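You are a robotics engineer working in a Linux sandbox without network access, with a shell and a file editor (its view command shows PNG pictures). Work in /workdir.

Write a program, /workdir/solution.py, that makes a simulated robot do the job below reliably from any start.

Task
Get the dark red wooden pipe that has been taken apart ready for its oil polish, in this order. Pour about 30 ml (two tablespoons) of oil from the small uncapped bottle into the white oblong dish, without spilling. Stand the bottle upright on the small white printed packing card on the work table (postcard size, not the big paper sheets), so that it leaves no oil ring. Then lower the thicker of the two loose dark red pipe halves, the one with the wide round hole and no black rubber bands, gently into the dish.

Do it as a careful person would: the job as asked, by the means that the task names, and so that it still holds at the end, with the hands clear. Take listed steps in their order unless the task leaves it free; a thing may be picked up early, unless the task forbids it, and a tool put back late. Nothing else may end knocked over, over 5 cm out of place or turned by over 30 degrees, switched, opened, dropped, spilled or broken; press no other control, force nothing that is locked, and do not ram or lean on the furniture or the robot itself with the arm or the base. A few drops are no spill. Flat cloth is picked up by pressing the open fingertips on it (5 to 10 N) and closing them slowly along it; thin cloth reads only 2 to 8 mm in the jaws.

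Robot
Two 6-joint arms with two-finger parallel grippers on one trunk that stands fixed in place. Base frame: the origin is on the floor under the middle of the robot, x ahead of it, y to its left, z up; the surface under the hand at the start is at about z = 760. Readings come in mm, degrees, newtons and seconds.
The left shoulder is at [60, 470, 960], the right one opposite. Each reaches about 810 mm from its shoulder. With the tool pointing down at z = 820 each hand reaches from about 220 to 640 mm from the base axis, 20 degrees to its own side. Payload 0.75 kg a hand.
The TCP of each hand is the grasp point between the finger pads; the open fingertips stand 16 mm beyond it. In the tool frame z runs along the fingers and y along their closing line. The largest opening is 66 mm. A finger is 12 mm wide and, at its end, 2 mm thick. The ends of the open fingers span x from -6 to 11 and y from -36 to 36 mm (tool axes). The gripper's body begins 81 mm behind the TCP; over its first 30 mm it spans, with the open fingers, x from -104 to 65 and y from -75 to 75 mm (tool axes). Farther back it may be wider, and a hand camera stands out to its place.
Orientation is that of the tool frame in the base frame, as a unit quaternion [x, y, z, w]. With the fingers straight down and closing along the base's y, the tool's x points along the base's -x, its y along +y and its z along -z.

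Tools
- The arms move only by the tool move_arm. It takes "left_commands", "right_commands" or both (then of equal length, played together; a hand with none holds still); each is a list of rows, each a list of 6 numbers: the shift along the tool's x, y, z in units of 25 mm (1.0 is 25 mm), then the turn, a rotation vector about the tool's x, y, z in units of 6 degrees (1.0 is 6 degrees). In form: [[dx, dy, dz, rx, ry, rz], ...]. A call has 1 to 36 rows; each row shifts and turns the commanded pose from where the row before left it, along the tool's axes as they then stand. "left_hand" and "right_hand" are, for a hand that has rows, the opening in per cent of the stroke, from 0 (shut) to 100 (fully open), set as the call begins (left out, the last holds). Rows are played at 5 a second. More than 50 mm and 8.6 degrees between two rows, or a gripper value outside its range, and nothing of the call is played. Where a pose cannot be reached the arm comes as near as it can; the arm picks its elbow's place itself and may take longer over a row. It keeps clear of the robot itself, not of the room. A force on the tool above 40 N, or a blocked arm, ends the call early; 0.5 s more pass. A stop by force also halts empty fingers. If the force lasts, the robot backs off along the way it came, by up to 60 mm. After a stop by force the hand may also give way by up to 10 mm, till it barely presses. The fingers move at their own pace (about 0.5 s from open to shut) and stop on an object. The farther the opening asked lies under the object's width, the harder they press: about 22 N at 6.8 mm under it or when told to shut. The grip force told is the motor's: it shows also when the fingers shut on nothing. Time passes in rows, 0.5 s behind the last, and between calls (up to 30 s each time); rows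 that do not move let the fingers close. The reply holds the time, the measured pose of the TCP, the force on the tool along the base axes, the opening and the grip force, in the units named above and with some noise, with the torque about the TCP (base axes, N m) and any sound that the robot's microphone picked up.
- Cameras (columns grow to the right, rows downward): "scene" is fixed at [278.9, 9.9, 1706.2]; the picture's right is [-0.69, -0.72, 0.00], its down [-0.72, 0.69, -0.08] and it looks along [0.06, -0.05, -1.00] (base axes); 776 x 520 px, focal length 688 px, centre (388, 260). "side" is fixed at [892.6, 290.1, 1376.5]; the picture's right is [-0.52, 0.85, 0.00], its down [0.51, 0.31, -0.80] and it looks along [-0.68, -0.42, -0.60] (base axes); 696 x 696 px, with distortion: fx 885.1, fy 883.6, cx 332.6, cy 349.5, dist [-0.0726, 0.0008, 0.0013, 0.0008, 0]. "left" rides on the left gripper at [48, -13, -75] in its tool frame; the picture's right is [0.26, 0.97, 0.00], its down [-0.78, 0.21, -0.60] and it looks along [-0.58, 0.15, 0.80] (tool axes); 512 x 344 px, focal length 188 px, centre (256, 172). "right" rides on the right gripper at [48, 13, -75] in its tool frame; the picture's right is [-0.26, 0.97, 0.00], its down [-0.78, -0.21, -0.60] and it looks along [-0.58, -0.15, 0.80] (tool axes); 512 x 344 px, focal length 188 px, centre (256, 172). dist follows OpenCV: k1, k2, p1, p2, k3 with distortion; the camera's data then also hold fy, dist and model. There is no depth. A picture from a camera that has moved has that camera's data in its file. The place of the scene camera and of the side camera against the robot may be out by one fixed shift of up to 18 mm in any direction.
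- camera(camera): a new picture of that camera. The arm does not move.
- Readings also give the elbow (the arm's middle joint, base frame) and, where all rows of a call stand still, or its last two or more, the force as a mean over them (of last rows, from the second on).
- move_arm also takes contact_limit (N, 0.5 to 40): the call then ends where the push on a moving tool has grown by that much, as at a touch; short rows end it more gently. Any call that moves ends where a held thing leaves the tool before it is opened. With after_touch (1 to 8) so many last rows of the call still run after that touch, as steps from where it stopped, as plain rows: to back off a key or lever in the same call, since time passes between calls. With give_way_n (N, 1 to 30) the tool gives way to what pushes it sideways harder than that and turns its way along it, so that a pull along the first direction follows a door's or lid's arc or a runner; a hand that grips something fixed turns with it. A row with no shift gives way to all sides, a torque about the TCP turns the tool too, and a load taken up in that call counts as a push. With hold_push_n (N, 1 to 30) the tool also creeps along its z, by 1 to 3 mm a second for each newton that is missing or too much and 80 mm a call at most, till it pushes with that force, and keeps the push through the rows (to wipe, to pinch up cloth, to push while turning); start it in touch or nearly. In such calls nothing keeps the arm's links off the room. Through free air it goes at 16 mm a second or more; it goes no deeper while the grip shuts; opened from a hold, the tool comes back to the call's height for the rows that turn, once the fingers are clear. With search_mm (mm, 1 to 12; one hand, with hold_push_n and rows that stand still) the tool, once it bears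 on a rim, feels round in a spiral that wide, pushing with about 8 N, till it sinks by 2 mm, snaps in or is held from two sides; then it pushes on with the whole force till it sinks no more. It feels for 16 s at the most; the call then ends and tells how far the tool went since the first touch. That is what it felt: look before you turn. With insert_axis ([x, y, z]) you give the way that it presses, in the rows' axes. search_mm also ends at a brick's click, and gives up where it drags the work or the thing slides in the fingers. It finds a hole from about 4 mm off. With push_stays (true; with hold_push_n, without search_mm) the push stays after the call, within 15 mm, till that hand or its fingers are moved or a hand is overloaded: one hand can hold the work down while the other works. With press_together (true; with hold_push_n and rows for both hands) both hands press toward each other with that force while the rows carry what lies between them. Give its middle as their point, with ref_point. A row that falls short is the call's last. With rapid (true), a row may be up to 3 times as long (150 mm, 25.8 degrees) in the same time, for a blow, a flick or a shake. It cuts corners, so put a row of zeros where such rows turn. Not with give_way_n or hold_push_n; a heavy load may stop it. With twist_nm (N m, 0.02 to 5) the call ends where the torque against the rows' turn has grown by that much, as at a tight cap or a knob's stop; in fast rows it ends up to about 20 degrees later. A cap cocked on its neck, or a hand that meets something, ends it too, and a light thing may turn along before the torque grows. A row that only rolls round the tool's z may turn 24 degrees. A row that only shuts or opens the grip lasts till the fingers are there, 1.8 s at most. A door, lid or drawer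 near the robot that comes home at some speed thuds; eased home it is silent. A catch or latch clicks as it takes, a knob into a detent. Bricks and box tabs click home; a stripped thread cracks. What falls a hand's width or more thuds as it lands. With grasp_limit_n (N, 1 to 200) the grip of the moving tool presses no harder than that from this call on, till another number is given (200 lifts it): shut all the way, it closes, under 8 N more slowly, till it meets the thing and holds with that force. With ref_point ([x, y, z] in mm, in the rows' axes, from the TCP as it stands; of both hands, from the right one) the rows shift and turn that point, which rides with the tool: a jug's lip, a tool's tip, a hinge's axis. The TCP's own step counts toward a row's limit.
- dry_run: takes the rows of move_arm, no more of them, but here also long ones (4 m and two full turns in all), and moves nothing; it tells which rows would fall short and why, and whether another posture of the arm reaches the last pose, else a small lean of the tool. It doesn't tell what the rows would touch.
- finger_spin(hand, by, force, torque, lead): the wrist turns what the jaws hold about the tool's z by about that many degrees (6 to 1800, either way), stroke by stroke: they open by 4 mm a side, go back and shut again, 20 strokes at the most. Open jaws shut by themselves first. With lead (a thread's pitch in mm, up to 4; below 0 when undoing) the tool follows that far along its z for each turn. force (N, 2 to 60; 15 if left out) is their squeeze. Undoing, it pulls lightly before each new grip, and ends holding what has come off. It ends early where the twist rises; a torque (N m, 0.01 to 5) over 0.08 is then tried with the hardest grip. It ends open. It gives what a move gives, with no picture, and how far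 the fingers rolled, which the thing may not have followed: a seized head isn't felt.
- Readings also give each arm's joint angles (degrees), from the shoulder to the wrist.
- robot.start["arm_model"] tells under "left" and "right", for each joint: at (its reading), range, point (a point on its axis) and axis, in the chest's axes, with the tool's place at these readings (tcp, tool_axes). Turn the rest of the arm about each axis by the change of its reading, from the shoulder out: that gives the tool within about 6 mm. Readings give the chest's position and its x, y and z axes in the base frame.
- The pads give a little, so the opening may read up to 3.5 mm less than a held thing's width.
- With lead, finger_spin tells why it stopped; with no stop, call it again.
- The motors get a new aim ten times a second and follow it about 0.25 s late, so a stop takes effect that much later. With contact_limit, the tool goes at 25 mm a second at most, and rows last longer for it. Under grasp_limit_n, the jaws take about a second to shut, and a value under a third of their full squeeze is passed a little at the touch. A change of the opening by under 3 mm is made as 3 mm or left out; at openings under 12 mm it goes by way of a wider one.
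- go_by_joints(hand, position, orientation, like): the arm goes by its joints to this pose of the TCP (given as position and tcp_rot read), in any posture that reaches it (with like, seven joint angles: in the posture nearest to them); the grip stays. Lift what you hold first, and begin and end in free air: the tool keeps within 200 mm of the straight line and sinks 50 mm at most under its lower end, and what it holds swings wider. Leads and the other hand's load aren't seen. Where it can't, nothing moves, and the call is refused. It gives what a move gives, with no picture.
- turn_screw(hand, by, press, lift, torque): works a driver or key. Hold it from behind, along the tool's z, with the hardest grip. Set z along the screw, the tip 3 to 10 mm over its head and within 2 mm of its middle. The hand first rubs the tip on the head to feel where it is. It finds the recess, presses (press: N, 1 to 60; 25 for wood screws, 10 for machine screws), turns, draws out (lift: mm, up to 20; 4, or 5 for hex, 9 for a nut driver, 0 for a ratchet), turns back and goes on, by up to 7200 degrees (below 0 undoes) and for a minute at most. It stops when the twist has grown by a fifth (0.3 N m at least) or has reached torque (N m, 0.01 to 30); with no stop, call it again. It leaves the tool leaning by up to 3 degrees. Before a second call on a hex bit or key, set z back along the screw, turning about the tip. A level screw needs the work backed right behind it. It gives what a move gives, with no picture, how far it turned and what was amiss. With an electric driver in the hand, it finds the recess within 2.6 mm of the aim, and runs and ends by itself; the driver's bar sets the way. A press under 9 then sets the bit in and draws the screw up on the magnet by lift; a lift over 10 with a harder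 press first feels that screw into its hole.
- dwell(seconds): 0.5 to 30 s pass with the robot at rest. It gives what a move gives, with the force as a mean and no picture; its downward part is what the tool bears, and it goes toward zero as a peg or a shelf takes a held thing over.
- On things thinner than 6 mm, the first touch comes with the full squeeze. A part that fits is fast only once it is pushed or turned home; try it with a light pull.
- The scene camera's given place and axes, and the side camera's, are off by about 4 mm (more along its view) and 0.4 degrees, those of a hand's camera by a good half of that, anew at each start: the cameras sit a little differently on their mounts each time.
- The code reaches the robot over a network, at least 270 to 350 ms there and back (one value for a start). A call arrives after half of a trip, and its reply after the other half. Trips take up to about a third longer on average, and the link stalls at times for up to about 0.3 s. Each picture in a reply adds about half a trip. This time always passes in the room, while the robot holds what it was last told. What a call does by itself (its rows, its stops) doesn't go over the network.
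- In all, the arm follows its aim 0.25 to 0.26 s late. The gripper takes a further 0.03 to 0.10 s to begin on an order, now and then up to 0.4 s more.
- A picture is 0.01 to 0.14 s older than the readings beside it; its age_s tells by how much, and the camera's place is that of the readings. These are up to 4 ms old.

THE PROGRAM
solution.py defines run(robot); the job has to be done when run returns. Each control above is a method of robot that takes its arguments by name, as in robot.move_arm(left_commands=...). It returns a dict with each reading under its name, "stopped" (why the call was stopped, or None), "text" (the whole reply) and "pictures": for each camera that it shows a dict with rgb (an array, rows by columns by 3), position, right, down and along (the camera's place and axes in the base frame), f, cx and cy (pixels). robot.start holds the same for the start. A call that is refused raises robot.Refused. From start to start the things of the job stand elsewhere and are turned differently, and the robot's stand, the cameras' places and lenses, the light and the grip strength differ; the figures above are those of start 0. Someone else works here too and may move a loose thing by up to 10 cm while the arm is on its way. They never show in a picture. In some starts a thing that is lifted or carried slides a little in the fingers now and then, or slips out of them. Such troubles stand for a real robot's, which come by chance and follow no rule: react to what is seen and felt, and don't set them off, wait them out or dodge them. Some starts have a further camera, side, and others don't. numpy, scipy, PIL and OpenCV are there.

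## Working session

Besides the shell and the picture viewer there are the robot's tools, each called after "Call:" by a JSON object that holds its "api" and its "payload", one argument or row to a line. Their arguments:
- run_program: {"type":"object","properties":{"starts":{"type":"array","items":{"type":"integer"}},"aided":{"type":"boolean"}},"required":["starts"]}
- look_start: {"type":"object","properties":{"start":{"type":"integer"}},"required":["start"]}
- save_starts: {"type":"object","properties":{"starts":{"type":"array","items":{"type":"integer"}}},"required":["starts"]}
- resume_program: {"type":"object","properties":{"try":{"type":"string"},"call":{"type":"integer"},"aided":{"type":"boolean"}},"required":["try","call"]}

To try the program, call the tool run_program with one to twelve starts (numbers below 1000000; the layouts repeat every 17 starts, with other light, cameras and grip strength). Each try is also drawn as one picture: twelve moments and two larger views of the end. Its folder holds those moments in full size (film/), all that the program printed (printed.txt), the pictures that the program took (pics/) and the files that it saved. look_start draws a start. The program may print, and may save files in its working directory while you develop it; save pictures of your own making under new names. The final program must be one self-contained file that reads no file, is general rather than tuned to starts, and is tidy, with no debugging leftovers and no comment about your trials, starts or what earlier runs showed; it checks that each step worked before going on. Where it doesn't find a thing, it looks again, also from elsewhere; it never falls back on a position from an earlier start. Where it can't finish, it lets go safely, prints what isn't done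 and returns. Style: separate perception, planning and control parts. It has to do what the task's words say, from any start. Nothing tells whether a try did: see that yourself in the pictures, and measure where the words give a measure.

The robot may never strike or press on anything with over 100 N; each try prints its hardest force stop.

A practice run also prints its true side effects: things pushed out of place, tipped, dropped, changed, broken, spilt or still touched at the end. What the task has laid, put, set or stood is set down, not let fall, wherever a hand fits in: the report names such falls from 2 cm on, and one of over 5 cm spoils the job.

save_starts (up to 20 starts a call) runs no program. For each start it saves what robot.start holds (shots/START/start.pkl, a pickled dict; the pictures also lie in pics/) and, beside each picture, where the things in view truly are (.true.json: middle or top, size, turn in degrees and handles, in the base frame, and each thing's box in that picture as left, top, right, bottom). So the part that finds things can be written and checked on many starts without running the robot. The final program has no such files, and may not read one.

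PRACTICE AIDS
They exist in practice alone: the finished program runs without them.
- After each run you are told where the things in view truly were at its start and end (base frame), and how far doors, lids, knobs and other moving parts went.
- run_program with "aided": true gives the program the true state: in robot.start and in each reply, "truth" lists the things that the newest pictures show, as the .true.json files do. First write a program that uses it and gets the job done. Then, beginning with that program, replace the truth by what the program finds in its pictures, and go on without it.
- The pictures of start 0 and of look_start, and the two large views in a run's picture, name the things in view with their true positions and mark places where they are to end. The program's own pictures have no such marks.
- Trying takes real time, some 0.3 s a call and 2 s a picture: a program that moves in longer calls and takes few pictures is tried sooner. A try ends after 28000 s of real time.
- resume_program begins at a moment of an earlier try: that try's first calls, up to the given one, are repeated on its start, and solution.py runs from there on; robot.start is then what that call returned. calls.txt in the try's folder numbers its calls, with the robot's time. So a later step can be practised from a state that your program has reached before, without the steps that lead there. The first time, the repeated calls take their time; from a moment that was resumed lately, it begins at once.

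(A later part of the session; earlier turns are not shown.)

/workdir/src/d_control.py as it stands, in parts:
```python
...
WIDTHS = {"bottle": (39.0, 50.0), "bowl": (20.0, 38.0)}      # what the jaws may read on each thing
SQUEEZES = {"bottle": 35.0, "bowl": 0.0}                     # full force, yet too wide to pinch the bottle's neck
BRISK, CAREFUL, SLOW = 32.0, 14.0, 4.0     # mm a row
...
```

Call:
{"api": "run_program", "payload": {
  "starts": [378,371,365,357,381,382,383,384,385,386,387,388]
}}

```text
start 378: the program ran to its end; ended at 262 s after 151 calls; force stops 0; side effects: none; picture: runs/033_start378/film.png
truly, at the start (base frame, mm): bottle of mineral oil middle [295.0, -150.0, 821.0], turned -90.0 degrees; oblong dish middle [385.0, 60.0, 768.0], turned -90.0 degrees; packing card middle [415.0, -160.0, 761.0], turned -90.0 degrees; padauk pipe bowl middle [260.0, 40.0, 777.0], turned -90.0 degrees; blue polishing cloth middle [437.0, 82.0, 772.0], its own corners [[408.0, 103.0, 767.0], [417.0, 55.0, 770.0], [463.0, 63.0, 764.0], [458.0, 111.0, 767.0]], 94% lying open; padauk pipe stem middle [407.0, 25.0, 775.0], turned 84.0 degrees; bloodwood pipe stem middle [579.0, 187.0, 794.0], turned -27.0 degrees; rubber ring middle [580.0, 170.0, 785.0]; bloodwood pipe bowl middle [579.0, 187.0, 778.0], turned -27.0 degrees; pat of beeswax middle [372.0, -22.0, 768.0], turned -127.0 degrees; walnut pipe stem middle [641.0, 163.0, 795.0], turned -35.0 degrees; rubber ring middle [640.0, 147.0, 785.0]; walnut pipe bowl middle [641.0, 163.0, 779.0], turned -35.0 degrees; lid middle [440.0, -300.0, 767.0], turned -90.0 degrees; order list middle [656.0, 218.0, 761.0], its own corners [[510.0, 317.0, 760.0], [524.0, 102.0, 761.0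], [802.0, 119.0, 760.0], [788.0, 335.0, 760.0]], 100% lying open; maple pipe stem middle [686.0, 144.0, 794.0], turned -28.0 degrees
truly, at the end (base frame, mm): bottle of mineral oil middle [416.0, -161.0, 823.0], turned -136.0 degrees; oblong dish middle [385.0, 60.0, 768.0], turned -90.0 degrees; packing card middle [415.0, -160.0, 761.0], turned -90.0 degrees; padauk pipe bowl middle [381.0, 126.0, 782.0], turned 120.0 degrees; lid middle [440.0, -300.0, 767.0], turned -90.0 degrees; bar of buffing compound middle [620.0, -440.0, 771.0], turned -76.0 degrees; bloodwood pipe stem middle [579.0, 187.0, 794.0], turned -27.0 degrees; lid middle [635.0, -325.0, 780.0], turned -78.0 degrees; bloodwood pipe bowl middle [579.0, 187.0, 778.0], turned -27.0 degrees; tin of paste wax middle [635.0, -325.0, 770.0], turned -78.0 degrees; rubber ring middle [580.0, 170.0, 785.0]; oak pipe stem middle [665.0, 425.0, 776.0], turned 7.0 degrees; left eye shield of the buffer middle [752.0, -450.0, 954.0], turned to -0.0 degrees (shut 0.0, open 95.0); blue polishing cloth middle [437.0, 82.0, 771.0], its own corners [[408.0, 103.0, 766.0], [418.0, 55.0, 766.0], [461.0, 63.0, 763.0], [457.0, 111.0, 767.0]], 91% lying open; oak pipe bowl middle [677.0, 475.0, 782.0], turned 3.0 degrees; yellow rag middle [601.0, -586.0, 762.0], its own corners [[531.0, -533.0, 762.0], [546.0, -654.0, 761.0], [667.0, -635.0, 765.0], [648.0, -517.0, 763.0]], 95% lying open
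truly, parts that move: left eye shield of the buffer turns from 0 (shut) to 95 (open) degrees: -0 at the start, -0 to -0 on the way, -0 at the end
The dish holds about 30 ml of oil.
The job is done.

start 371: the program ran to its end; ended at 232 s after 144 calls; force stops 0; side effects: none; picture: runs/033_start371/film.png
truly, at the start (base frame, mm): bottle of mineral oil middle [340.0, -125.0, 821.0], turned -69.0 degrees; oblong dish middle [426.0, 92.0, 768.0], turned 86.0 degrees; packing card middle [433.0, -136.0, 761.0], turned -77.0 degrees; padauk pipe bowl middle [310.0, 90.0, 777.0], turned -90.0 degrees; padauk pipe stem middle [406.0, 128.0, 775.0], turned -100.0 degrees; pat of beeswax middle [444.0, 173.0, 768.0], turned 49.0 degrees; blue polishing cloth middle [372.0, 73.0, 772.0], its own corners [[400.0, 50.0, 767.0], [395.0, 99.0, 770.0], [348.0, 94.0, 764.0], [350.0, 45.0, 767.0]], 93% lying open; lid middle [490.0, -250.0, 767.0], turned -90.0 degrees; bloodwood pipe stem middle [629.0, 237.0, 794.0], turned -27.0 degrees; bloodwood pipe bowl middle [629.0, 237.0, 778.0], turned -27.0 degrees; walnut pipe stem middle [691.0, 213.0, 795.0], turned -35.0 degrees; walnut pipe bowl middle [691.0, 213.0, 779.0], turned -35.0 degrees
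truly, at the end (base frame, mm): bottle of mineral oil middle [429.0, -135.0, 823.0], turned -92.0 degrees; oblong dish middle [426.0, 92.0, 768.0], turned 87.0 degrees; packing card middle [433.0, -136.0, 761.0], turned -77.0 degrees; padauk pipe bowl middle [437.0, 56.0, 782.0], turned -4.0 degrees; lid middle [490.0, -250.0, 767.0], turned -90.0 degrees; pat of beeswax middle [444.0, 173.0, 768.0], turned 49.0 degrees; padauk pipe stem middle [406.0, 128.0, 775.0], turned -100.0 degrees; blue polishing cloth middle [373.0, 73.0, 771.0], its own corners [[400.0, 50.0, 766.0], [394.0, 99.0, 766.0], [350.0, 93.0, 764.0], [351.0, 45.0, 767.0]], 92% lying open; bar of buffing compound middle [670.0, -390.0, 771.0], turned -76.0 degrees
The dish holds about 29 ml of oil.
The job is done.

start 365: the program ran to its end; ended at 317 s after 178 calls; force stops 0; side effects: none; picture: runs/033_start365/film.png
truly, at the start (base frame, mm): bottle of mineral oil middle [295.0, -100.0, 821.0], turned -90.0 degrees; oblong dish middle [385.0, 110.0, 768.0], turned -90.0 degrees; packing card middle [415.0, -110.0, 761.0], turned -90.0 degrees; padauk pipe bowl middle [260.0, 90.0, 777.0], turned -90.0 degrees; blue polishing cloth middle [437.0, 132.0, 772.0], its own corners [[408.0, 153.0, 767.0], [417.0, 105.0, 770.0], [463.0, 113.0, 764.0], [458.0, 161.0, 767.0]], 94% lying open; padauk pipe stem middle [407.0, 75.0, 775.0], turned 84.0 degrees; pat of beeswax middle [372.0, 28.0, 768.0], turned -127.0 degrees; bloodwood pipe stem middle [579.0, 237.0, 794.0], turned -27.0 degrees; rubber ring middle [580.0, 220.0, 785.0]; bloodwood pipe bowl middle [579.0, 237.0, 778.0], turned -27.0 degrees; walnut pipe stem middle [641.0, 213.0, 795.0], turned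 -35.0 degrees; lid middle [440.0, -250.0, 767.0], turned -90.0 degrees; walnut pipe bowl middle [641.0, 213.0, 779.0], turned -35.0 degrees; order list middle [656.0, 268.0, 761.0], its own corners [[510.0, 367.0, 760.0], [524.0, 152.0, 761.0], [802.0, 169.0, 760.0], [788.0, 385.0, 760.0]], 100% lying open; maple pipe stem middle [686.0, 194.0, 794.0], turned -28.0 degrees; maple pipe bowl middle [686.0, 194.0, 778.0], turned -28.0 degrees
truly, at the end (base frame, mm): bottle of mineral oil middle [414.0, -115.0, 823.0], turned -149.0 degrees; oblong dish middle [385.0, 110.0, 768.0], turned -90.0 degrees; packing card middle [415.0, -110.0, 761.0], turned -90.0 degrees; padauk pipe bowl middle [380.0, 179.0, 782.0], turned 120.0 degrees; lid middle [440.0, -250.0, 767.0], turned -90.0 degrees; bloodwood pipe stem middle [579.0, 237.0, 794.0], turned -27.0 degrees; blue polishing cloth middle [437.0, 133.0, 771.0], its own corners [[408.0, 154.0, 766.0], [417.0, 105.0, 766.0], [461.0, 113.0, 764.0], [456.0, 162.0, 767.0]], 92% lying open; bloodwood pipe bowl middle [579.0, 237.0, 778.0], turned -27.0 degrees; rubber ring middle [580.0, 220.0, 785.0]; bar of buffing compound middle [620.0, -390.0, 771.0], turned -76.0 degrees; yellow rag middle [601.0, -536.0, 762.0], its own corners [[531.0, -483.0, 762.0], [546.0, -604.0, 761.0], [667.0, -585.0, 765.0], [648.0, -467.0, 763.0]], 95% lying open; lid middle [635.0, -275.0, 780.0], turned -78.0 degrees; left eye shield of the buffer middle [752.0, -400.0, 954.0], turned to -0.0 degrees (shut 0.0, open 95.0); padauk pipe stem middle [407.0, 76.0, 775.0], turned 84.0 degrees; tin of paste wax middle [635.0, -275.0, 770.0], turned -78.0 degrees; walnut pipe stem middle [641.0, 213.0, 795.0], turned -35.0 degrees
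truly, parts that move: left eye shield of the buffer turns from 0 (shut) to 95 (open) degrees: -0 at the start, -0 to -0 on the way, -0 at the end
Trying again, as the bottle slid in the fingers.
The dish holds about 30 ml of oil.
The job is done.

start 357: the program ran to its end; ended at 257 s after 149 calls; force stops 0; side effects: none; picture: runs/033_start357/film.png
truly, at the start (base frame, mm): bottle of mineral oil middle [369.0, -146.0, 821.0], turned -111.0 degrees; oblong dish middle [494.0, 74.0, 768.0], turned 97.0 degrees; packing card middle [477.0, -131.0, 761.0], turned -72.0 degrees; padauk pipe bowl middle [360.0, 40.0, 777.0], turned -90.0 degrees; padauk pipe stem middle [468.0, 106.0, 775.0], turned -90.0 degrees; blue polishing cloth middle [445.0, 46.0, 772.0], its own corners [[476.0, 28.0, 767.0], [462.0, 75.0, 770.0], [417.0, 62.0, 764.0], [427.0, 15.0, 767.0]], 95% lying open; pat of beeswax middle [497.0, 157.0, 768.0], turned 59.0 degrees; lid middle [540.0, -300.0, 767.0], turned -90.0 degrees; bloodwood pipe stem middle [679.0, 187.0, 794.0], turned -27.0 degrees; rubber ring middle [680.0, 170.0, 785.0]; bloodwood pipe bowl middle [679.0, 187.0, 778.0], turned -27.0 degrees
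truly, at the end (base frame, mm): bottle of mineral oil middle [487.0, -185.0, 823.0], turned -128.0 degrees; oblong dish middle [493.0, 75.0, 768.0], turned 97.0 degrees; packing card middle [485.0, -185.0, 761.0], turned -74.0 degrees; padauk pipe bowl middle [506.0, 9.0, 782.0], turned -39.0 degrees; lid middle [540.0, -300.0, 767.0], turned -90.0 degrees; pat of beeswax middle [497.0, 157.0, 768.0], turned 59.0 degrees; padauk pipe stem middle [468.0, 107.0, 775.0], turned -90.0 degrees
The dish holds about 30 ml of oil.
Trying again, as the card is not seen where it was.
The job is done.

start 381: the program ran to its end; ended at 249 s after 146 calls; force stops 0; side effects: none; picture: runs/033_start381/film.png
truly, at the start (base frame, mm): bottle of mineral oil middle [384.0, -52.0, 821.0], turned 130.0 degrees; oblong dish middle [485.0, 60.0, 768.0], turned -90.0 degrees; packing card middle [482.0, -154.0, 761.0], turned -17.0 degrees; padauk pipe bowl middle [358.0, 128.0, 777.0], turned 108.0 degrees; pat of beeswax middle [472.0, -22.0, 768.0], turned -127.0 degrees; padauk pipe stem middle [507.0, 25.0, 775.0], turned 84.0 degrees; blue polishing cloth middle [537.0, 82.0, 772.0], its own corners [[508.0, 103.0, 767.0], [517.0, 55.0, 770.0], [563.0, 63.0, 764.0], [558.0, 111.0, 767.0]], 94% lying open; lid middle [540.0, -300.0, 767.0], turned -90.0 degrees; bloodwood pipe stem middle [679.0, 187.0, 794.0], turned -27.0 degrees; rubber ring middle [680.0, 170.0, 785.0]
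truly, at the end (base frame, mm): bottle of mineral oil middle [478.0, -156.0, 823.0], turned 112.0 degrees; oblong dish middle [485.0, 60.0, 768.0], turned -90.0 degrees; packing card middle [482.0, -154.0, 761.0], turned -17.0 degrees; padauk pipe bowl middle [480.0, 126.0, 782.0], turned 151.0 degrees; lid middle [540.0, -300.0, 767.0], turned -90.0 degrees
The dish holds about 30 ml of oil.
The job is done.

start 382: the program ran to its end; ended at 259 s after 149 calls; force stops 0; side effects: none; picture: runs/033_start382/film.png
truly, at the start (base frame, mm): bottle of mineral oil middle [295.0, -100.0, 821.0], turned -90.0 degrees; oblong dish middle [385.0, 110.0, 768.0], turned -90.0 degrees; packing card middle [415.0, -110.0, 761.0], turned -90.0 degrees; padauk pipe bowl middle [260.0, 90.0, 777.0], turned -90.0 degrees; blue polishing cloth middle [437.0, 132.0, 772.0], its own corners [[408.0, 153.0, 767.0], [417.0, 105.0, 770.0], [463.0, 113.0, 764.0], [458.0, 161.0, 767.0]], 94% lying open; padauk pipe stem middle [407.0, 76.0, 775.0], turned 84.0 degrees; pat of beeswax middle [372.0, 28.0, 768.0], turned -127.0 degrees; bloodwood pipe stem middle [579.0, 237.0, 794.0], turned -27.0 degrees; rubber ring middle [580.0, 220.0, 785.0]; bloodwood pipe bowl middle [579.0, 237.0, 778.0], turned -27.0 degrees; lid middle [440.0, -250.0, 767.0], turned -90.0 degrees; walnut pipe stem middle [641.0, 213.0, 795.0], turned -35.0 degrees; walnut pipe bowl middle [641.0, 213.0, 779.0], turned -35.0 degrees; paper towel middle [615.0, 35.0, 760.0], its own corners [[475.0, 285.0, 761.0], [475.0, -215.0, 762.0], [755.0, -215.0, 763.0], [755.0, 285.0, 760.0]], 100% lying open; maple pipe stem middle [686.0, 195.0, 794.0], turned -28.0 degrees;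 order list middle [656.0, 268.0, 761.0], its own corners [[510.0, 367.0, 760.0], [524.0, 152.0, 761.0], [802.0, 170.0, 760.0], [788.0, 385.0, 760.0]], 100% lying open
truly, at the end (base frame, mm): bottle of mineral oil middle [419.0, -111.0, 823.0], turned -138.0 degrees; oblong dish middle [385.0, 110.0, 768.0], turned -90.0 degrees; packing card middle [415.0, -110.0, 761.0], turned -90.0 degrees; padauk pipe bowl middle [376.0, 177.0, 782.0], turned 120.0 degrees; lid middle [440.0, -250.0, 767.0], turned -90.0 degrees; bloodwood pipe stem middle [579.0, 237.0, 794.0], turned -27.0 degrees; blue polishing cloth middle [437.0, 132.0, 771.0], its own corners [[408.0, 153.0, 766.0], [418.0, 105.0, 766.0], [461.0, 113.0, 763.0], [457.0, 161.0, 767.0]], 91% lying open; bar of buffing compound middle [620.0, -390.0, 771.0], turned -76.0 degrees; bloodwood pipe bowl middle [579.0, 237.0, 778.0], turned -27.0 degrees; rubber ring middle [580.0, 220.0, 785.0]; yellow rag middle [601.0, -536.0, 762.0], its own corners [[531.0, -482.0, 762.0], [546.0, -604.0, 761.0], [667.0, -585.0, 765.0], [649.0, -467.0, 763.0]], 95% lying open; lid middle [635.0, -275.0, 780.0], turned -78.0 degrees; left eye shield of the buffer middle [752.0, -400.0, 954.0], turned to -0.0 degrees (shut 0.0, open 95.0); padauk pipe stem middle [407.0, 76.0, 775.0], turned 84.0 degrees; tin of paste wax middle [635.0, -275.0, 770.0], turned -78.0 degrees; walnut pipe stem middle [641.0, 213.0, 795.0], turned -35.0 degrees
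truly, parts that move: left eye shield of the buffer turns from 0 (shut) to 95 (open) degrees: -0 at the start, -0 to -0 on the way, -0 at the end
The dish holds about 31 ml of oil.
The job is done.

start 383: the program ran to its end; ended at 359 s after 212 calls; force stops 0; side effects: none; picture: runs/033_start383/film.png
truly, at the start (base frame, mm): bottle of mineral oil middle [390.0, -193.0, 821.0], turned -19.0 degrees; oblong dish middle [418.0, 43.0, 768.0], turned 102.0 degrees; packing card middle [465.0, -160.0, 761.0], turned -90.0 degrees; padauk pipe bowl middle [310.0, 40.0, 777.0], turned -90.0 degrees; lid middle [490.0, -300.0, 767.0], turned -90.0 degrees; padauk pipe stem middle [389.0, 72.0, 775.0], turned -84.0 degrees; blue polishing cloth middle [372.0, 10.0, 772.0], its own corners [[405.0, -4.0, 767.0], [386.0, 41.0, 770.0], [343.0, 24.0, 764.0], [357.0, -23.0, 767.0]], 94% lying open; pat of beeswax middle [413.0, 125.0, 768.0], turned 65.0 degrees; lid middle [685.0, -325.0, 780.0], turned -78.0 degrees; tin of paste wax middle [685.0, -325.0, 770.0], turned -78.0 degrees; bar of buffing compound middle [670.0, -440.0, 771.0], turned -76.0 degrees; left eye shield of the buffer middle [802.0, -450.0, 954.0], turned to -0.0 degrees (shut 0.0, open 95.0); paper towel middle [665.0, -15.0, 760.0], its own corners [[525.0, 235.0, 761.0], [525.0, -265.0, 762.0], [805.0, -265.0, 763.0], [805.0, 235.0, 760.0]], 100% lying open; rubber ring middle [709.0, -64.0, 762.0]
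truly, at the end (base frame, mm): bottle of mineral oil middle [461.0, -159.0, 823.0], turned -10.0 degrees; oblong dish middle [418.0, 43.0, 768.0], turned 102.0 degrees; packing card middle [465.0, -160.0, 761.0], turned -90.0 degrees; padauk pipe bowl middle [439.0, -20.0, 782.0], turned -48.0 degrees; lid middle [490.0, -300.0, 767.0], turned -90.0 degrees; pat of beeswax middle [413.0, 126.0, 768.0], turned 65.0 degrees; padauk pipe stem middle [389.0, 72.0, 775.0], turned -84.0 degrees; bar of buffing compound middle [670.0, -440.0, 771.0], turned -76.0 degrees; bloodwood pipe stem middle [629.0, 187.0, 794.0], turned -27.0 degrees; lid middle [685.0, -325.0, 780.0], turned -78.0 degrees
truly, parts that move: left eye shield of the buffer turns from 0 (shut) to 95 (open) degrees: -0 at the start, -0 to -0 on the way, -0 at the end
Trying again, as the bottle slid in the fingers.
Trying again, as the bottle slid in the fingers.
The dish holds about 30 ml of oil.
The job is done.

start 384: the program ran to its end; ended at 237 s after 144 calls; force stops 0; side effects: none; picture: runs/033_start384/film.png
truly, at the start (base frame, mm): bottle of mineral oil middle [379.0, -66.0, 821.0], turned -38.0 degrees; oblong dish middle [449.0, 112.0, 768.0], turned 92.0 degrees; packing card middle [465.0, -110.0, 761.0], turned -90.0 degrees; padauk pipe bowl middle [310.0, 90.0, 777.0], turned -90.0 degrees; lid middle [490.0, -250.0, 767.0], turned -90.0 degrees; blue polishing cloth middle [398.0, 87.0, 772.0], its own corners [[428.0, 68.0, 767.0], [417.0, 115.0, 770.0], [372.0, 105.0, 764.0], [378.0, 58.0, 767.0]], 93% lying open; padauk pipe stem middle [426.0, 145.0, 775.0], turned -94.0 degrees; pat of beeswax middle [458.0, 194.0, 768.0], turned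 55.0 degrees; bloodwood pipe stem middle [629.0, 237.0, 794.0], turned -27.0 degrees; bloodwood pipe bowl middle [629.0, 237.0, 778.0], turned -27.0 degrees; rubber ring middle [643.0, 246.0, 785.0]; paper towel middle [665.0, 35.0, 760.0], its own corners [[525.0, 285.0, 761.0], [525.0, -215.0, 762.0], [805.0, -215.0, 763.0], [805.0, 285.0, 760.0]], 100% lying open; lid middle [685.0, -275.0, 780.0], turned -78.0 degrees; tin of paste wax middle [685.0, -275.0, 770.0], turned -78.0 degrees
truly, at the end (base frame, mm): bottle of mineral oil middle [464.0, -110.0, 823.0], turned -48.0 degrees; oblong dish middle [449.0, 112.0, 768.0], turned 92.0 degrees; packing card middle [465.0, -110.0, 761.0], turned -90.0 degrees; padauk pipe bowl middle [464.0, 76.0, 782.0], turned 2.0 degrees; lid middle [490.0, -250.0, 767.0], turned -90.0 degrees; pat of beeswax middle [458.0, 194.0, 768.0], turned 55.0 degrees; padauk pipe stem middle [426.0, 145.0, 775.0], turned -94.0 degrees; bloodwood pipe stem middle [629.0, 237.0, 794.0], turned -27.0 degrees; blue polishing cloth middle [398.0, 87.0, 771.0], its own corners [[428.0, 68.0, 766.0], [416.0, 115.0, 766.0], [373.0, 105.0, 764.0], [380.0, 57.0, 767.0]], 90% lying open; rubber ring middle [643.0, 246.0, 785.0]; bloodwood pipe bowl middle [629.0, 237.0, 778.0], turned -27.0 degrees; bar of buffing compound middle [670.0, -390.0, 771.0], turned -76.0 degrees
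The dish holds about 31 ml of oil.
The job is done.

start 385: the program ran to its end; ended at 244 s after 147 calls; force stops 0; side effects: none; picture: runs/033_start385/film.png
truly, at the start (base frame, mm): bottle of mineral oil middle [285.0, -69.0, 821.0], turned -159.0 degrees; oblong dish middle [403.0, 95.0, 768.0], turned 86.0 degrees; packing card middle [399.0, -117.0, 761.0], turned -5.0 degrees; padauk pipe bowl middle [260.0, 40.0, 777.0], turned -90.0 degrees; padauk pipe stem middle [384.0, 131.0, 775.0], turned -100.0 degrees; blue polishing cloth middle [349.0, 76.0, 772.0], its own corners [[377.0, 53.0, 767.0], [372.0, 102.0, 770.0], [325.0, 97.0, 764.0], [327.0, 49.0, 767.0]], 94% lying open; pat of beeswax middle [421.0, 176.0, 768.0], turned 49.0 degrees; bloodwood pipe stem middle [579.0, 187.0, 794.0], turned -27.0 degrees; lid middle [440.0, -300.0, 767.0], turned -90.0 degrees; rubber ring middle [580.0, 170.0, 785.0]; bloodwood pipe bowl middle [579.0, 187.0, 778.0], turned -27.0 degrees; walnut pipe stem middle [641.0, 163.0, 795.0], turned -35.0 degrees
truly, at the end (base frame, mm): bottle of mineral oil middle [400.0, -115.0, 823.0], turned 151.0 degrees; oblong dish middle [403.0, 95.0, 768.0], turned 86.0 degrees; packing card middle [399.0, -117.0, 761.0], turned -5.0 degrees; padauk pipe bowl middle [404.0, 30.0, 782.0], turned -49.0 degrees; lid middle [440.0, -300.0, 767.0], turned -90.0 degrees; pat of beeswax middle [421.0, 176.0, 768.0], turned 49.0 degrees; padauk pipe stem middle [384.0, 131.0, 775.0], turned -100.0 degrees; bar of buffing compound middle [620.0, -440.0, 771.0], turned -76.0 degrees; lid middle [635.0, -325.0, 780.0], turned -78.0 degrees; bloodwood pipe stem middle [579.0, 187.0, 794.0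], turned -27.0 degrees; tin of paste wax middle [635.0, -325.0, 770.0], turned -78.0 degrees; bloodwood pipe bowl middle [579.0, 187.0, 778.0], turned -27.0 degrees; left eye shield of the buffer middle [752.0, -450.0, 954.0], turned to -0.0 degrees (shut 0.0, open 95.0); rubber ring middle [580.0, 170.0, 785.0]; blue polishing cloth middle [350.0, 76.0, 771.0], its own corners [[377.0, 53.0, 766.0], [371.0, 102.0, 766.0], [326.0, 97.0, 764.0], [328.0, 49.0, 767.0]], 91% lying open; yellow rag middle [601.0, -586.0, 762.0], its own corners [[531.0, -532.0, 762.0], [546.0, -654.0, 761.0], [667.0, -635.0, 765.0], [649.0, -517.0, 763.0]], 95% lying open
truly, parts that move: left eye shield of the buffer turns from 0 (shut) to 95 (open) degrees: -0 at the start, -0 to -0 on the way, -0 at the end
The dish holds about 32 ml of oil.
The job is done.

start 386: the program ran to its end; ended at 257 s after 145 calls; force stops 0; side effects: none; picture: runs/033_start386/film.png
truly, at the start (base frame, mm): bottle of mineral oil middle [295.0, -150.0, 821.0], turned -90.0 degrees; oblong dish middle [385.0, 60.0, 768.0], turned -90.0 degrees; packing card middle [415.0, -160.0, 761.0], turned -90.0 degrees; padauk pipe bowl middle [260.0, 40.0, 777.0], turned -90.0 degrees; blue polishing cloth middle [437.0, 82.0, 772.0], its own corners [[408.0, 103.0, 767.0], [417.0, 55.0, 770.0], [463.0, 63.0, 764.0], [458.0, 111.0, 767.0]], 94% lying open; padauk pipe stem middle [407.0, 25.0, 775.0], turned 84.0 degrees; bloodwood pipe stem middle [579.0, 187.0, 794.0], turned -27.0 degrees; rubber ring middle [580.0, 170.0, 785.0]; bloodwood pipe bowl middle [579.0, 187.0, 778.0], turned -27.0 degrees; pat of beeswax middle [372.0, -22.0, 768.0], turned -127.0 degrees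; walnut pipe stem middle [641.0, 163.0, 795.0], turned -35.0 degrees; rubber ring middle [640.0, 147.0, 785.0]; walnut pipe bowl middle [641.0, 163.0, 779.0], turned -35.0 degrees; order list middle [656.0, 218.0, 761.0], its own corners [[510.0, 317.0, 760.0], [524.0, 102.0, 761.0], [802.0, 119.0, 760.0], [788.0, 335.0, 760.0]], 100% lying open; maple pipe stem middle [686.0, 144.0, 794.0], turned -28.0 degrees; rubber ring middle [686.0, 127.0, 785.0]
truly, at the end (base frame, mm): bottle of mineral oil middle [418.0, -159.0, 823.0], turned -139.0 degrees; oblong dish middle [385.0, 60.0, 768.0], turned -90.0 degrees; packing card middle [415.0, -160.0, 761.0], turned -90.0 degrees; padauk pipe bowl middle [385.0, 124.0, 782.0], turned 150.0 degrees; lid middle [440.0, -300.0, 767.0], turned -90.0 degrees; bloodwood pipe stem middle [579.0, 187.0, 794.0], turned -27.0 degrees; bar of buffing compound middle [620.0, -440.0, 771.0], turned -76.0 degrees; lid middle [635.0, -325.0, 780.0], turned -78.0 degrees; bloodwood pipe bowl middle [579.0, 187.0, 778.0], turned -27.0 degrees; rubber ring middle [580.0, 170.0, 785.0]; tin of paste wax middle [635.0, -325.0, 770.0], turned -78.0 degrees; oak pipe stem middle [665.0, 425.0, 776.0], turned 7.0 degrees; left eye shield of the buffer middle [752.0, -450.0, 954.0], turned to -0.0 degrees (shut 0.0, open 95.0); blue polishing cloth middle [437.0, 82.0, 771.0], its own corners [[408.0, 103.0, 766.0], [418.0, 55.0, 766.0], [461.0, 63.0, 763.0], [457.0, 111.0, 767.0]], 91% lying open; oak pipe bowl middle [677.0, 475.0, 782.0], turned 3.0 degrees; yellow rag middle [601.0, -586.0, 762.0], its own corners [[531.0, -533.0, 762.0], [546.0, -654.0, 761.0], [667.0, -635.0, 765.0], [648.0, -517.0, 763.0]], 95% lying open
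truly, parts that move: left eye shield of the buffer turns from 0 (shut) to 95 (open) degrees: -0 at the start, -0 to -0 on the way, -0 at the end
The dish holds about 31 ml of oil.
The job is done.

start 387: the program ran to its end; ended at 255 s after 144 calls; force stops 0; side effects: none; picture: runs/033_start387/film.png
truly, at the start (base frame, mm): bottle of mineral oil middle [363.0, -163.0, 821.0], turned -30.0 degrees; oblong dish middle [435.0, 10.0, 768.0], turned -90.0 degrees; packing card middle [454.0, -179.0, 761.0], turned -90.0 degrees; padauk pipe bowl middle [324.0, 54.0, 777.0], turned 151.0 degrees; blue polishing cloth middle [487.0, 32.0, 772.0], its own corners [[458.0, 53.0, 767.0], [467.0, 5.0, 770.0], [513.0, 13.0, 764.0], [508.0, 61.0, 767.0]], 94% lying open; padauk pipe stem middle [457.0, -24.0, 775.0], turned 84.0 degrees; pat of beeswax middle [422.0, -72.0, 768.0], turned -127.0 degrees; bloodwood pipe stem middle [629.0, 137.0, 794.0], turned -27.0 degrees; rubber ring middle [630.0, 120.0, 785.0]; bloodwood pipe bowl middle [629.0, 137.0, 778.0], turned -27.0 degrees; walnut pipe stem middle [691.0, 113.0, 795.0], turned -35.0 degrees; rubber ring middle [690.0, 97.0, 785.0]; lid middle [490.0, -350.0, 767.0], turned -90.0 degrees; walnut pipe bowl middle [691.0, 113.0, 779.0], turned -35.0 degrees
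truly, at the end (base frame, mm): bottle of mineral oil middle [453.0, -178.0, 823.0], turned -39.0 degrees; oblong dish middle [435.0, 10.0, 768.0], turned -90.0 degrees; packing card middle [454.0, -179.0, 761.0], turned -90.0 degrees; padauk pipe bowl middle [430.0, 75.0, 782.0], turned -1.0 degrees; lid middle [490.0, -350.0, 767.0], turned -90.0 degrees; lid middle [685.0, -375.0, 780.0], turned -78.0 degrees; pat of beeswax middle [422.0, -71.0, 768.0], turned -127.0 degrees
The dish holds about 30 ml of oil.
The job is done.

start 388: the program ran to its end; ended at 234 s after 144 calls; force stops 0; side effects: none; picture: runs/033_start388/film.png
truly, at the start (base frame, mm): bottle of mineral oil middle [340.0, -125.0, 821.0], turned -69.0 degrees; oblong dish middle [426.0, 92.0, 768.0], turned 86.0 degrees; packing card middle [433.0, -136.0, 761.0], turned -77.0 degrees; padauk pipe bowl middle [310.0, 90.0, 777.0], turned -90.0 degrees; blue polishing cloth middle [372.0, 73.0, 772.0], its own corners [[400.0, 50.0, 767.0], [395.0, 99.0, 770.0], [348.0, 94.0, 764.0], [350.0, 45.0, 767.0]], 93% lying open; padauk pipe stem middle [406.0, 128.0, 775.0], turned -100.0 degrees; lid middle [490.0, -250.0, 767.0], turned -90.0 degrees; pat of beeswax middle [444.0, 173.0, 768.0], turned 49.0 degrees
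truly, at the end (base frame, mm): bottle of mineral oil middle [433.0, -134.0, 823.0], turned -91.0 degrees; oblong dish middle [426.0, 92.0, 768.0], turned 87.0 degrees; packing card middle [433.0, -136.0, 761.0], turned -77.0 degrees; padauk pipe bowl middle [437.0, 64.0, 782.0], turned -4.0 degrees; lid middle [490.0, -250.0, 767.0], turned -90.0 degrees; pat of beeswax middle [444.0, 173.0, 768.0], turned 49.0 degrees; padauk pipe stem middle [406.0, 128.0, 775.0], turned -100.0 degrees; bloodwood pipe stem middle [629.0, 237.0, 794.0], turned -27.0 degrees; blue polishing cloth middle [373.0, 73.0, 771.0], its own corners [[400.0, 50.0, 766.0], [394.0, 99.0, 766.0], [350.0, 93.0, 764.0], [351.0, 45.0, 767.0]], 92% lying open; bloodwood pipe bowl middle [629.0, 237.0, 778.0], turned -27.0 degrees; rubber ring middle [630.0, 220.0, 785.0]; bar of buffing compound middle [670.0, -390.0, 771.0], turned -76.0 degrees
The dish holds about 30 ml of oil.
The job is done.
```

```bash
cd /workdir; for s in 378 371 365 357; do echo $s $(cat runs/03[0-3]_start$s/dbg.txt | grep "^grip: right \(0\|35\)" | cut -d' ' -f3-5 | tr '\n' ';'); done; grep -h "^grip: right 35" runs/033*/dbg.txt | cut -d' ' -f4-5| tr '\n' ';'; echo; grep "^follow: #\|^grip\|^nudge" runs/033_start383/dbg.txt | cut -c1-150 | head -50
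```

```text
378 0 w=43.8 g=22.2;0 w=43.8 g=22.2;0 w=43.8 g=21.7;0 w=43.8 g=22.0;35.0 w=43.2 g=18.3;
371 0 w=43.7 g=32.9;0 w=43.7 g=32.2;35.0 w=43.7 g=28.8;
365 0 w=42.3 g=30.1;0 w=43.2 g=29.6;35.0 w=43.2 g=25.1;35.0 w=43.8 g=25.8;
357 0 w=44.1 g=29.7;0 w=43.7 g=29.9;35.0 w=44.1 g=26.3;
w=44.1 g=26.3;w=43.2 g=25.1;w=43.8 g=25.8;w=43.7 g=28.8;w=43.2 g=18.3;w=43.9 g=19.9;w=43.2 g=25.3;w=44.8 g=32.1;w=44.3 g=30.7;w=44.3 g=30.4;w=43.3 g=21.7;w=43.8 g=27.3;w=44.3 g=27.2;w=43.8 g=24.1;w=43.7 g=20.3;
nudge: r t=59.4 p=[ 385.7 -195.4   50.6] lack=[1.2 0.2 1. ] 0.2d q=[ 41.  26. 141.   1. -47.  -0.] F=[-4.7, -5.7, 9.8] w=65.9
grip: right 35.0 w=44.8 g=32.1
follow: #31 bottle True slide=[ 0.1 -0.7  0. ] [ 0.  -0.4 -0.1]
follow: #33 bottle True slide=[23.9 -1.4 14.4] [ 0.5 -2.9 -1.2]
follow: #35 bottle True slide=[24.  -1.5 14.4] [ 0.5 -2.9 -1.2]
nudge: r t=72.3 p=[ 385.7 -196.5   97.2] lack=[ 0.8  2.8 -0.3] 0.5d q=[ 40.  14. 141.   1. -32.   1.] F=[3.6, 1.0, 6.1] w=44.3 tilt=0.3
follow: #37 bottle True slide=[24.1 -1.5 14.4] [ 0.5 -2.9 -1.2]
nudge: r t=75.2 p=[ 386.5 -194.    88. ] lack=[0.2 0.5 1.2] 0.3d q=[ 40.  16. 140.   1. -34.   1.] F=[-6.9, -7.1, 6.7] w=44.3 tilt=0.3
nudge: r t=76.6 p=[ 387.4 -192.9   87.1] lack=[-0.7 -0.7 -1.5] 0.4d q=[ 41.  17. 140.   1. -35.   1.] F=[-4.2, -4.5, 7.3] w=44.3 tilt=0.3
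nudge: r t=77.9 p=[ 386.5 -192.    85.3] lack=[ 0.2 -1.6 -0.8] 0.6d q=[ 41.  17. 140.   0. -35.   1.] F=[-5.5, -1.6, 5.2] w=44.3 tilt=0.4
nudge: r t=79.2 p=[ 387.6 -193.3   83. ] lack=[-0.9 -0.3 -0.2] 0.3d q=[ 40.  18. 140.   0. -35.   2.] F=[-3.1, 0.8, 6.5] w=44.3 tilt=0.2
nudge: r t=80.4 p=[ 387.8 -193.5   81.3] lack=[-1.1 -0.1 -0.8] 0.4d q=[ 41.  18. 140.   1. -36.   1.] F=[1.0, -1.4, 6.2] w=44.3 tilt=0.2
nudge: r t=81.7 p=[ 386.1 -192.4   80.3] lack=[ 0.6 -1.2 -1.5] 0.4d q=[ 41.  18. 140.   0. -36.   2.] F=[-3.1, 0.5, 5.0] w=44.3 tilt=0.3
nudge: r t=82.9 p=[ 387.1 -193.2   78.7] lack=[-0.4 -0.4 -0.9] 0.3d q=[ 41.  19. 140.   1. -36.   1.] F=[-3.3, -2.5, 6.5] w=44.3 tilt=0.3
nudge: r t=84.2 p=[ 387.4 -193.    78.6] lack=[-0.7 -0.6 -2.4] 0.3d q=[ 41.  19. 140.   1. -37.   1.] F=[-5.5, -4.4, 13.0] w=44.3 tilt=0.3
nudge: r t=85.5 p=[ 387.7 -192.8   78.4] lack=[-1.  -0.8 -2.4] 0.5d q=[ 41.  19. 140.   1. -37.   1.] F=[-6.5, -5.0, 9.0] w=44.3 tilt=0.5
grip: right 66.0 w=65.9 g=0.0
nudge: r t=117.6 p=[ 385.5 -195.6   52.7] lack=[ 1.1  0.  -1. ] 0.3d q=[ 40.  26. 141.   1. -47.  -0.] F=[-4.6, -6.9, 8.7] w=65.9
grip: right 35.0 w=44.3 g=30.7
follow: #63 bottle True slide=[ 0.6 -1.4  0.1] [ 0.1 -0.5 -1. ]
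follow: #65 bottle True slide=[14.9 -0.9 12.2] [ 0.1 -3.8 -0.7]
follow: #67 bottle True slide=[15.5 -0.8 11.5] [ 0.1 -3.5 -1. ]
nudge: r t=130.0 p=[ 383.3 -198.1   93.2] lack=[ 1.1  2.7 -3.2] 0.3d q=[ 40.  14. 141.   1. -32.   0.] F=[-0.3, 2.1, 4.1] w=44.1 tilt=0.3
follow: #69 bottle True slide=[15.6 -0.8 11.3] [ 0.1 -3.4 -1.1]
nudge: r t=132.9 p=[ 384.8 -195.5   83.4] lack=[-0.1  0.3  1.8] 0.6d q=[ 40.  17. 141.   1. -33.   1.] F=[-7.8, -5.7, 7.0] w=44.1 tilt=0.5
nudge: r t=134.6 p=[ 385.7 -194.7   80.1] lack=[-1.  -0.6 -1. ] 0.3d q=[ 41.  18. 141.   1. -35.   1.] F=[-3.7, -4.3, 6.4] w=44.1 tilt=0.2
nudge: r t=135.8 p=[ 385.8 -194.4   79. ] lack=[-1.1 -0.8 -1.5] 0.5d q=[ 41.  18. 141.   1. -36.   1.] F=[-0.6, -1.7, 7.1] w=44.1 tilt=0.5
nudge: r t=137.1 p=[ 384.6 -193.7   76.5] lack=[ 0.1 -1.5 -0. ] 0.6d q=[ 41.  19. 141.   0. -36.   1.] F=[-1.2, 0.6, 7.6] w=44.1 tilt=0.4
nudge: r t=138.4 p=[ 384.7 -195.2   74.9] lack=[-0.  -0.  -0.8] 0.1d q=[ 41.  19. 141.   1. -36.   1.] F=[-1.5, -2.0, 3.4] w=44.1 tilt=0.1
nudge: r t=139.6 p=[ 384.3 -195.3   72.8] lack=[ 0.3  0.1 -0.4] 0.2d q=[ 41.  19. 141.   1. -37.   1.] F=[0.5, -1.4, 7.8] w=44.1 tilt=0.2
nudge: r t=141.1 p=[ 385.4 -194.2   72.2] lack=[-0.7 -1.  -2. ] 0.9d q=[ 41.  20. 141.   1. -38.   1.] F=[-3.5, -1.3, 11.4] w=44.1 tilt=0.9
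nudge: r t=142.6 p=[ 385.7 -194.2   72.2] lack=[-1.  -1.  -2.4] 0.8d q=[ 40.  20. 141.   0. -38.   1.] F=[-6.6, -5.2, 7.4] w=44.1 tilt=0.8
grip: right 66.0 w=65.9 g=0.2
nudge: r t=173.3 p=[ 385.2 -195.4   52. ] lack=[-0.2 -0.2  0. ] 0.2d q=[ 40.  26. 141.  -0. -47.   0.] F=[-6.7, -5.2, 9.3] w=65.9
grip: right 35.0 w=44.3 g=30.4
follow: #94 bottle True slide=[-0.1 -0.8  0.4] [-0.1 -0.3  0.3]
follow: #96 bottle True slide=[ 0.1 -0.8  0.5] [-0.  -0.4  0.3]
follow: #102 bottle True slide=[ 0.1 -0.8  0.4] [-0.  -0.4  0.3]
follow: #104 bottle True slide=[ 0.1 -0.7  0.3] [-0.  -0.4  0.2]
follow: #106 bottle True slide=[ 0.1 -0.7  0.3] [-0.  -0.4  0.3]
nudge: r t=208.9 p=[496.3 -37.   99. ] lack=[-1.2  0.1 -1. ] 0.3d q=[ 45.  39. 102.   0. -33. -80.] F=[-5.7, -7.2, 5.0] w=43.7 tilt=72.2
nudge: r t=211.5 p=[496.8 -37.3  96.5] lack=[-0.9  0.6  0. ] 0.4d q=[ 45.  40. 102.   1. -34. -82.] F=[-6.3, -6.7, 3.4] w=43.7 tilt=74.1
nudge: r t=214.1 p=[496.3 -36.8  95.4] lack=[ 0.4  0.4 -0.4] 0.4d q=[ 45.  40. 102.   0. -34. -84.] F=[-9.6, -10.4, 5.0] w=43.7 tilt=75.9
nudge: r t=216.7 p=[496.3 -36.   92.3] lack=[ 1.2 -0.1  1.1] 0.5d q=[ 45.  40. 101.  -0. -33. -87.] F=[-9.2, -10.1, 4.9] w=43.7 tilt=78.0
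nudge: r t=219.2 p=[497.5 -35.3  90.9] lack=[ 0.6 -0.3  0.8] 0.4d q=[ 45.  41. 101.   0. -33. -89.] F=[-9.3, -8.5, 6.0] w=43.7 tilt=79.9
nudge: r t=221.8 p=[498.2 -34.9  89.4] lack=[ 0.5 -0.2  0.6] 0.3d q=[ 45.  41. 101.   0. -34. -91.] F=[-10.2, -8.6, 6.9] w=43.7 tilt=81.8
nudge: r t=224.4 p=[500.2 -33.9  89.4] lack=[-1.  -0.6 -1.1] 0.5d q=[ 45.  41. 100.   0. -34. -95.] F=[-8.9, -10.1, 4.8] w=43.7 tilt=84.5
nudge: r t=227.2 p=[499.9 -33.6  86.9] lack=[-0.3 -0.2 -0.4] 0.3d q=[ 45.  42. 100.   0. -34. -96.] F=[-6.0, -6.8, 6.4] w=43.7 tilt=85.9
nudge: r t=229.7 p=[499.7 -33.3  85.6] lack=[ 0.3  0.3 -0.1] 0.3d q=[ 45.  42. 100.   0. -34. -99.] F=[-9.5, -10.0, 4.4] w=43.7 tilt=88.3
follow: #159 bottle True slide=[ 1.7 -1.6  1.7] [ 0.1 -5.7 -0.4]
```

```bash
cd /workdir; grep -v "^oil\|^roll\|^amounts\|^watch" runs/033_start357/dbg.txt | cut -c1-150 | sed -n '/follow: #9[0-9]/,$p' | head -40
```

```text
follow: #91 bottle True slide=[ 0.2 -0.3  0.2] [-0.  -0.9  0.2]
observe: #91 right bowl. dish. card. off=[-0.9 -0.5  0.3  3.4 -0.2 -1.9] z=760.7
follow: 5 l t=145.2 p=[367.3 178.5 230.5] lack=[0.8 0.1 3.1] 0.3d q=[ 43.  -5. 116.   0.  35.  45.] F=[0.0, -2.4, -10.3] w=65.9
follow: 1 l t=148.3 p=[338.  399.9 298.4] lack=[ 2.  -0.3  2.3] 0.9d q=[ 14. -14. 105.   1.  89.  -0.] F=[0.0, -1.9, -8.5] w=65.9
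follow: 1 r t=151.8 p=[ 473.9 -128.7   98.5] lack=[ 2.2 -0.2  5.2] 1.0d q=[ 39.  26. 117.  -1. -21.   1.] F=[10.0, 9.0, -8.3] w=43.7
observe: #95 scene dish+[491.7  75.4] z=760.7
follow: 1 r t=153.9 p=[ 473.9 -129.    98.8] lack=[2.2 0.1 4.9] 1.0d q=[ 39.  26. 117.  -1. -21.   1.] F=[8.7, 7.0, -8.2] w=43.7
observe: #97 scene bowl+[356.7  40.7] dish+[491.6  75.4] cardX z=760.7
observe: #98 scene bowl+[356.6  40.7] dish+[491.6  75.4] z=760.7
discover: card scene True
follow: 1 r t=159.3 p=[ 482.9 -182.3  100.7] lack=[ 1.7 -0.8  2.9] 0.8d q=[ 34.  23. 123.  -0. -24.   0.] F=[10.0, 8.4, -11.2] w=43.7
observe: #101 scene bowl+[356.5  40.9] dish+[491.4  75.6] card+[ 482.8 -184.6] z=760.7
follow: #102 bottle True slide=[ 0.1 -0.3  0.2] [-0.  -0.9  0.2]
observe: #102 right bowl. dish. card. off=[-0.9 -0.4  0.3  3.4 -0.2 -1.9] z=760.7
follow: #103 bottle True slide=[ 4.2 -0.5 -0.3] [ 0.  -3.2  0. ]
observe: #103 right bowl. dish. card. off=[-0.9 -0.4  0.3  3.4 -0.2 -1.9] z=760.7
nudge: r t=164.6 p=[ 485.5 -181.5   76. ] lack=[ 1.1  0.1 -1.3] 0.5d q=[ 34.  27. 121.  -0. -26.   0.] F=[-9.4, -5.3, 6.2] w=43.7 tilt=0.5
follow: #105 bottle True slide=[ 3.9 -0.4 -0.2] [ 0. -3. -0.]
observe: #105 right bowl. dish. card+[ 482.9 -184.4] off=[-0.9 -0.4  0.3  3.5 -0.2 -1.9] z=760.7
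nudge: r t=167.5 p=[ 486.7 -181.9   67.5] lack=[-0.2  0.3  0. ] 0.3d q=[ 34.  29. 121.  -0. -26.   0.] F=[-7.9, -6.4, 6.5] w=43.7 tilt=0.3
nudge: r t=169.0 p=[ 487.7 -182.5   64.4] lack=[-1.2  0.8 -0.8] 0.5d q=[ 34.  29. 121.   1. -27.  -1.] F=[-5.8, -6.4, 7.0] w=43.7 tilt=0.4
nudge: r t=170.3 p=[ 486.2 -180.4   62. ] lack=[ 0.3 -1.2 -0.1] 0.3d q=[ 34.  30. 121.  -0. -27.   0.] F=[-7.1, -4.6, 6.9] w=43.7 tilt=0.2
nudge: r t=171.6 p=[ 486.6 -180.1   59.4] lack=[-0.1 -1.5  0.1] 0.5d q=[ 34.  30. 121.  -1. -28.   0.] F=[-4.4, -2.7, 6.4] w=43.7 tilt=0.3
nudge: r t=173.0 p=[ 486.9 -181.5   57.2] lack=[-0.4 -0.1 -0.3] 0.2d q=[ 34.  30. 121.   0. -28.  -0.] F=[-3.1, -2.3, 6.4] w=43.7 tilt=0.1
nudge: r t=174.3 p=[ 487.4 -181.3   56.7] lack=[-0.9 -0.4 -2. ] 0.4d q=[ 34.  31. 121.   0. -29.  -0.] F=[-0.8, -1.0, 5.6] w=43.7 tilt=0.3
nudge: r t=175.6 p=[ 487.5 -181.3   56.6] lack=[-1.  -0.4 -2.4] 0.4d q=[ 34.  31. 121.   0. -29.  -0.] F=[-3.1, -2.1, 8.3] w=43.7 tilt=0.3
grip: right 66.0 w=65.5 g=0.1
follow: 5 r t=180.9 p=[ 417.1 -226.3  129.2] lack=[ 0.2 -1.9 -0.2] 0.4d q=[ 34.   8. 139.  -0. -24.   1.] F=[8.1, 9.4, -11.2] w=65.5
follow: 1 r t=185.8 p=[ 340.5 -400.1  298.9] lack=[-0.5  0.6  1.8] 0.8d q=[ 14. -13. 104.   1.  89.  -1.] F=[1.9, 1.6, -8.4] w=65.5
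observe: #116 scene bowl+[356.3  41.2] dish+[491.3  76. ] card+[ 482.7 -184.2] bottle+[ 484.6 -184.5] z=760.7
observe: #117 scene bowl+[356.3  41.2] dish+[491.2  76. ] card+[ 482.6 -184.2] bottle+[ 484.6 -184.4] z=760.7
bowl_grip: left z [ 4.1  0.  -9.1] gap 5 [7.5s]
follow: 1 l t=199.3 p=[356.8  94.8 137.1] lack=[-0.5 -3.7 -0. ] 0.6d q=[ 45.  19.  99.  23.  47. -59.] F=[-8.8, 10.3, 1.9] w=65.9
observe: #119 scene bowl+[356.2  41.2] dish+[491.2  76. ] card+[ 482.6 -184.2] bottle+[ 484.6 -184.4] z=760.7
observe: #120 left bowl+[356.   41.3] dish. card+[ 482.4 -184.1] bottle+[ 484.4 -184.4] off=[-0.7 -0.4  0.3  1.1  1.9  1.2] z=760.6
follow: 3 l t=203.8 p=[356.7  73.3  80.9] lack=[-0.7 -2.7  0.7] 0.5d q=[ 47.  27.  98.  23.  40. -58.] F=[-9.5, 11.3, 3.4] w=65.9
grip: left 47.0 w=47.2 g=0.1
observe: #123 scene bowl+[355.9  41.3] dish+[490.9  76.1] card+[ 482.4 -184.1] bottle+[ 484.4 -184.4] z=760.6
observe: #124 left bowl+[356.   41.2] dish. card. bottle+[ 484.4 -184.4] off=[-0.6 -0.4  0.5  1.   1.7  1.2] z=760.6
follow: 2 l t=209.9 p=[356.2  58.2  38.3] lack=[-0.2 -2.9  0.7] 0.4d q=[ 48.  34.  97.  28.  35. -63.] F=[-9.2, 9.8, 4.7] w=47.2
```

```bash
cd /workdir; sed -i 's/SQUEEZES = {"bottle": 35.0/SQUEEZES = {"bottle": 32.0/' src/d_control.py; grep -n "SQUEEZES =" src/d_control.py; ./build.sh dev
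```

```text
8:SQUEEZES = {"bottle": 32.0, "bowl": 0.0}                     # full force, yet too wide to pinch the bottle's neck
```

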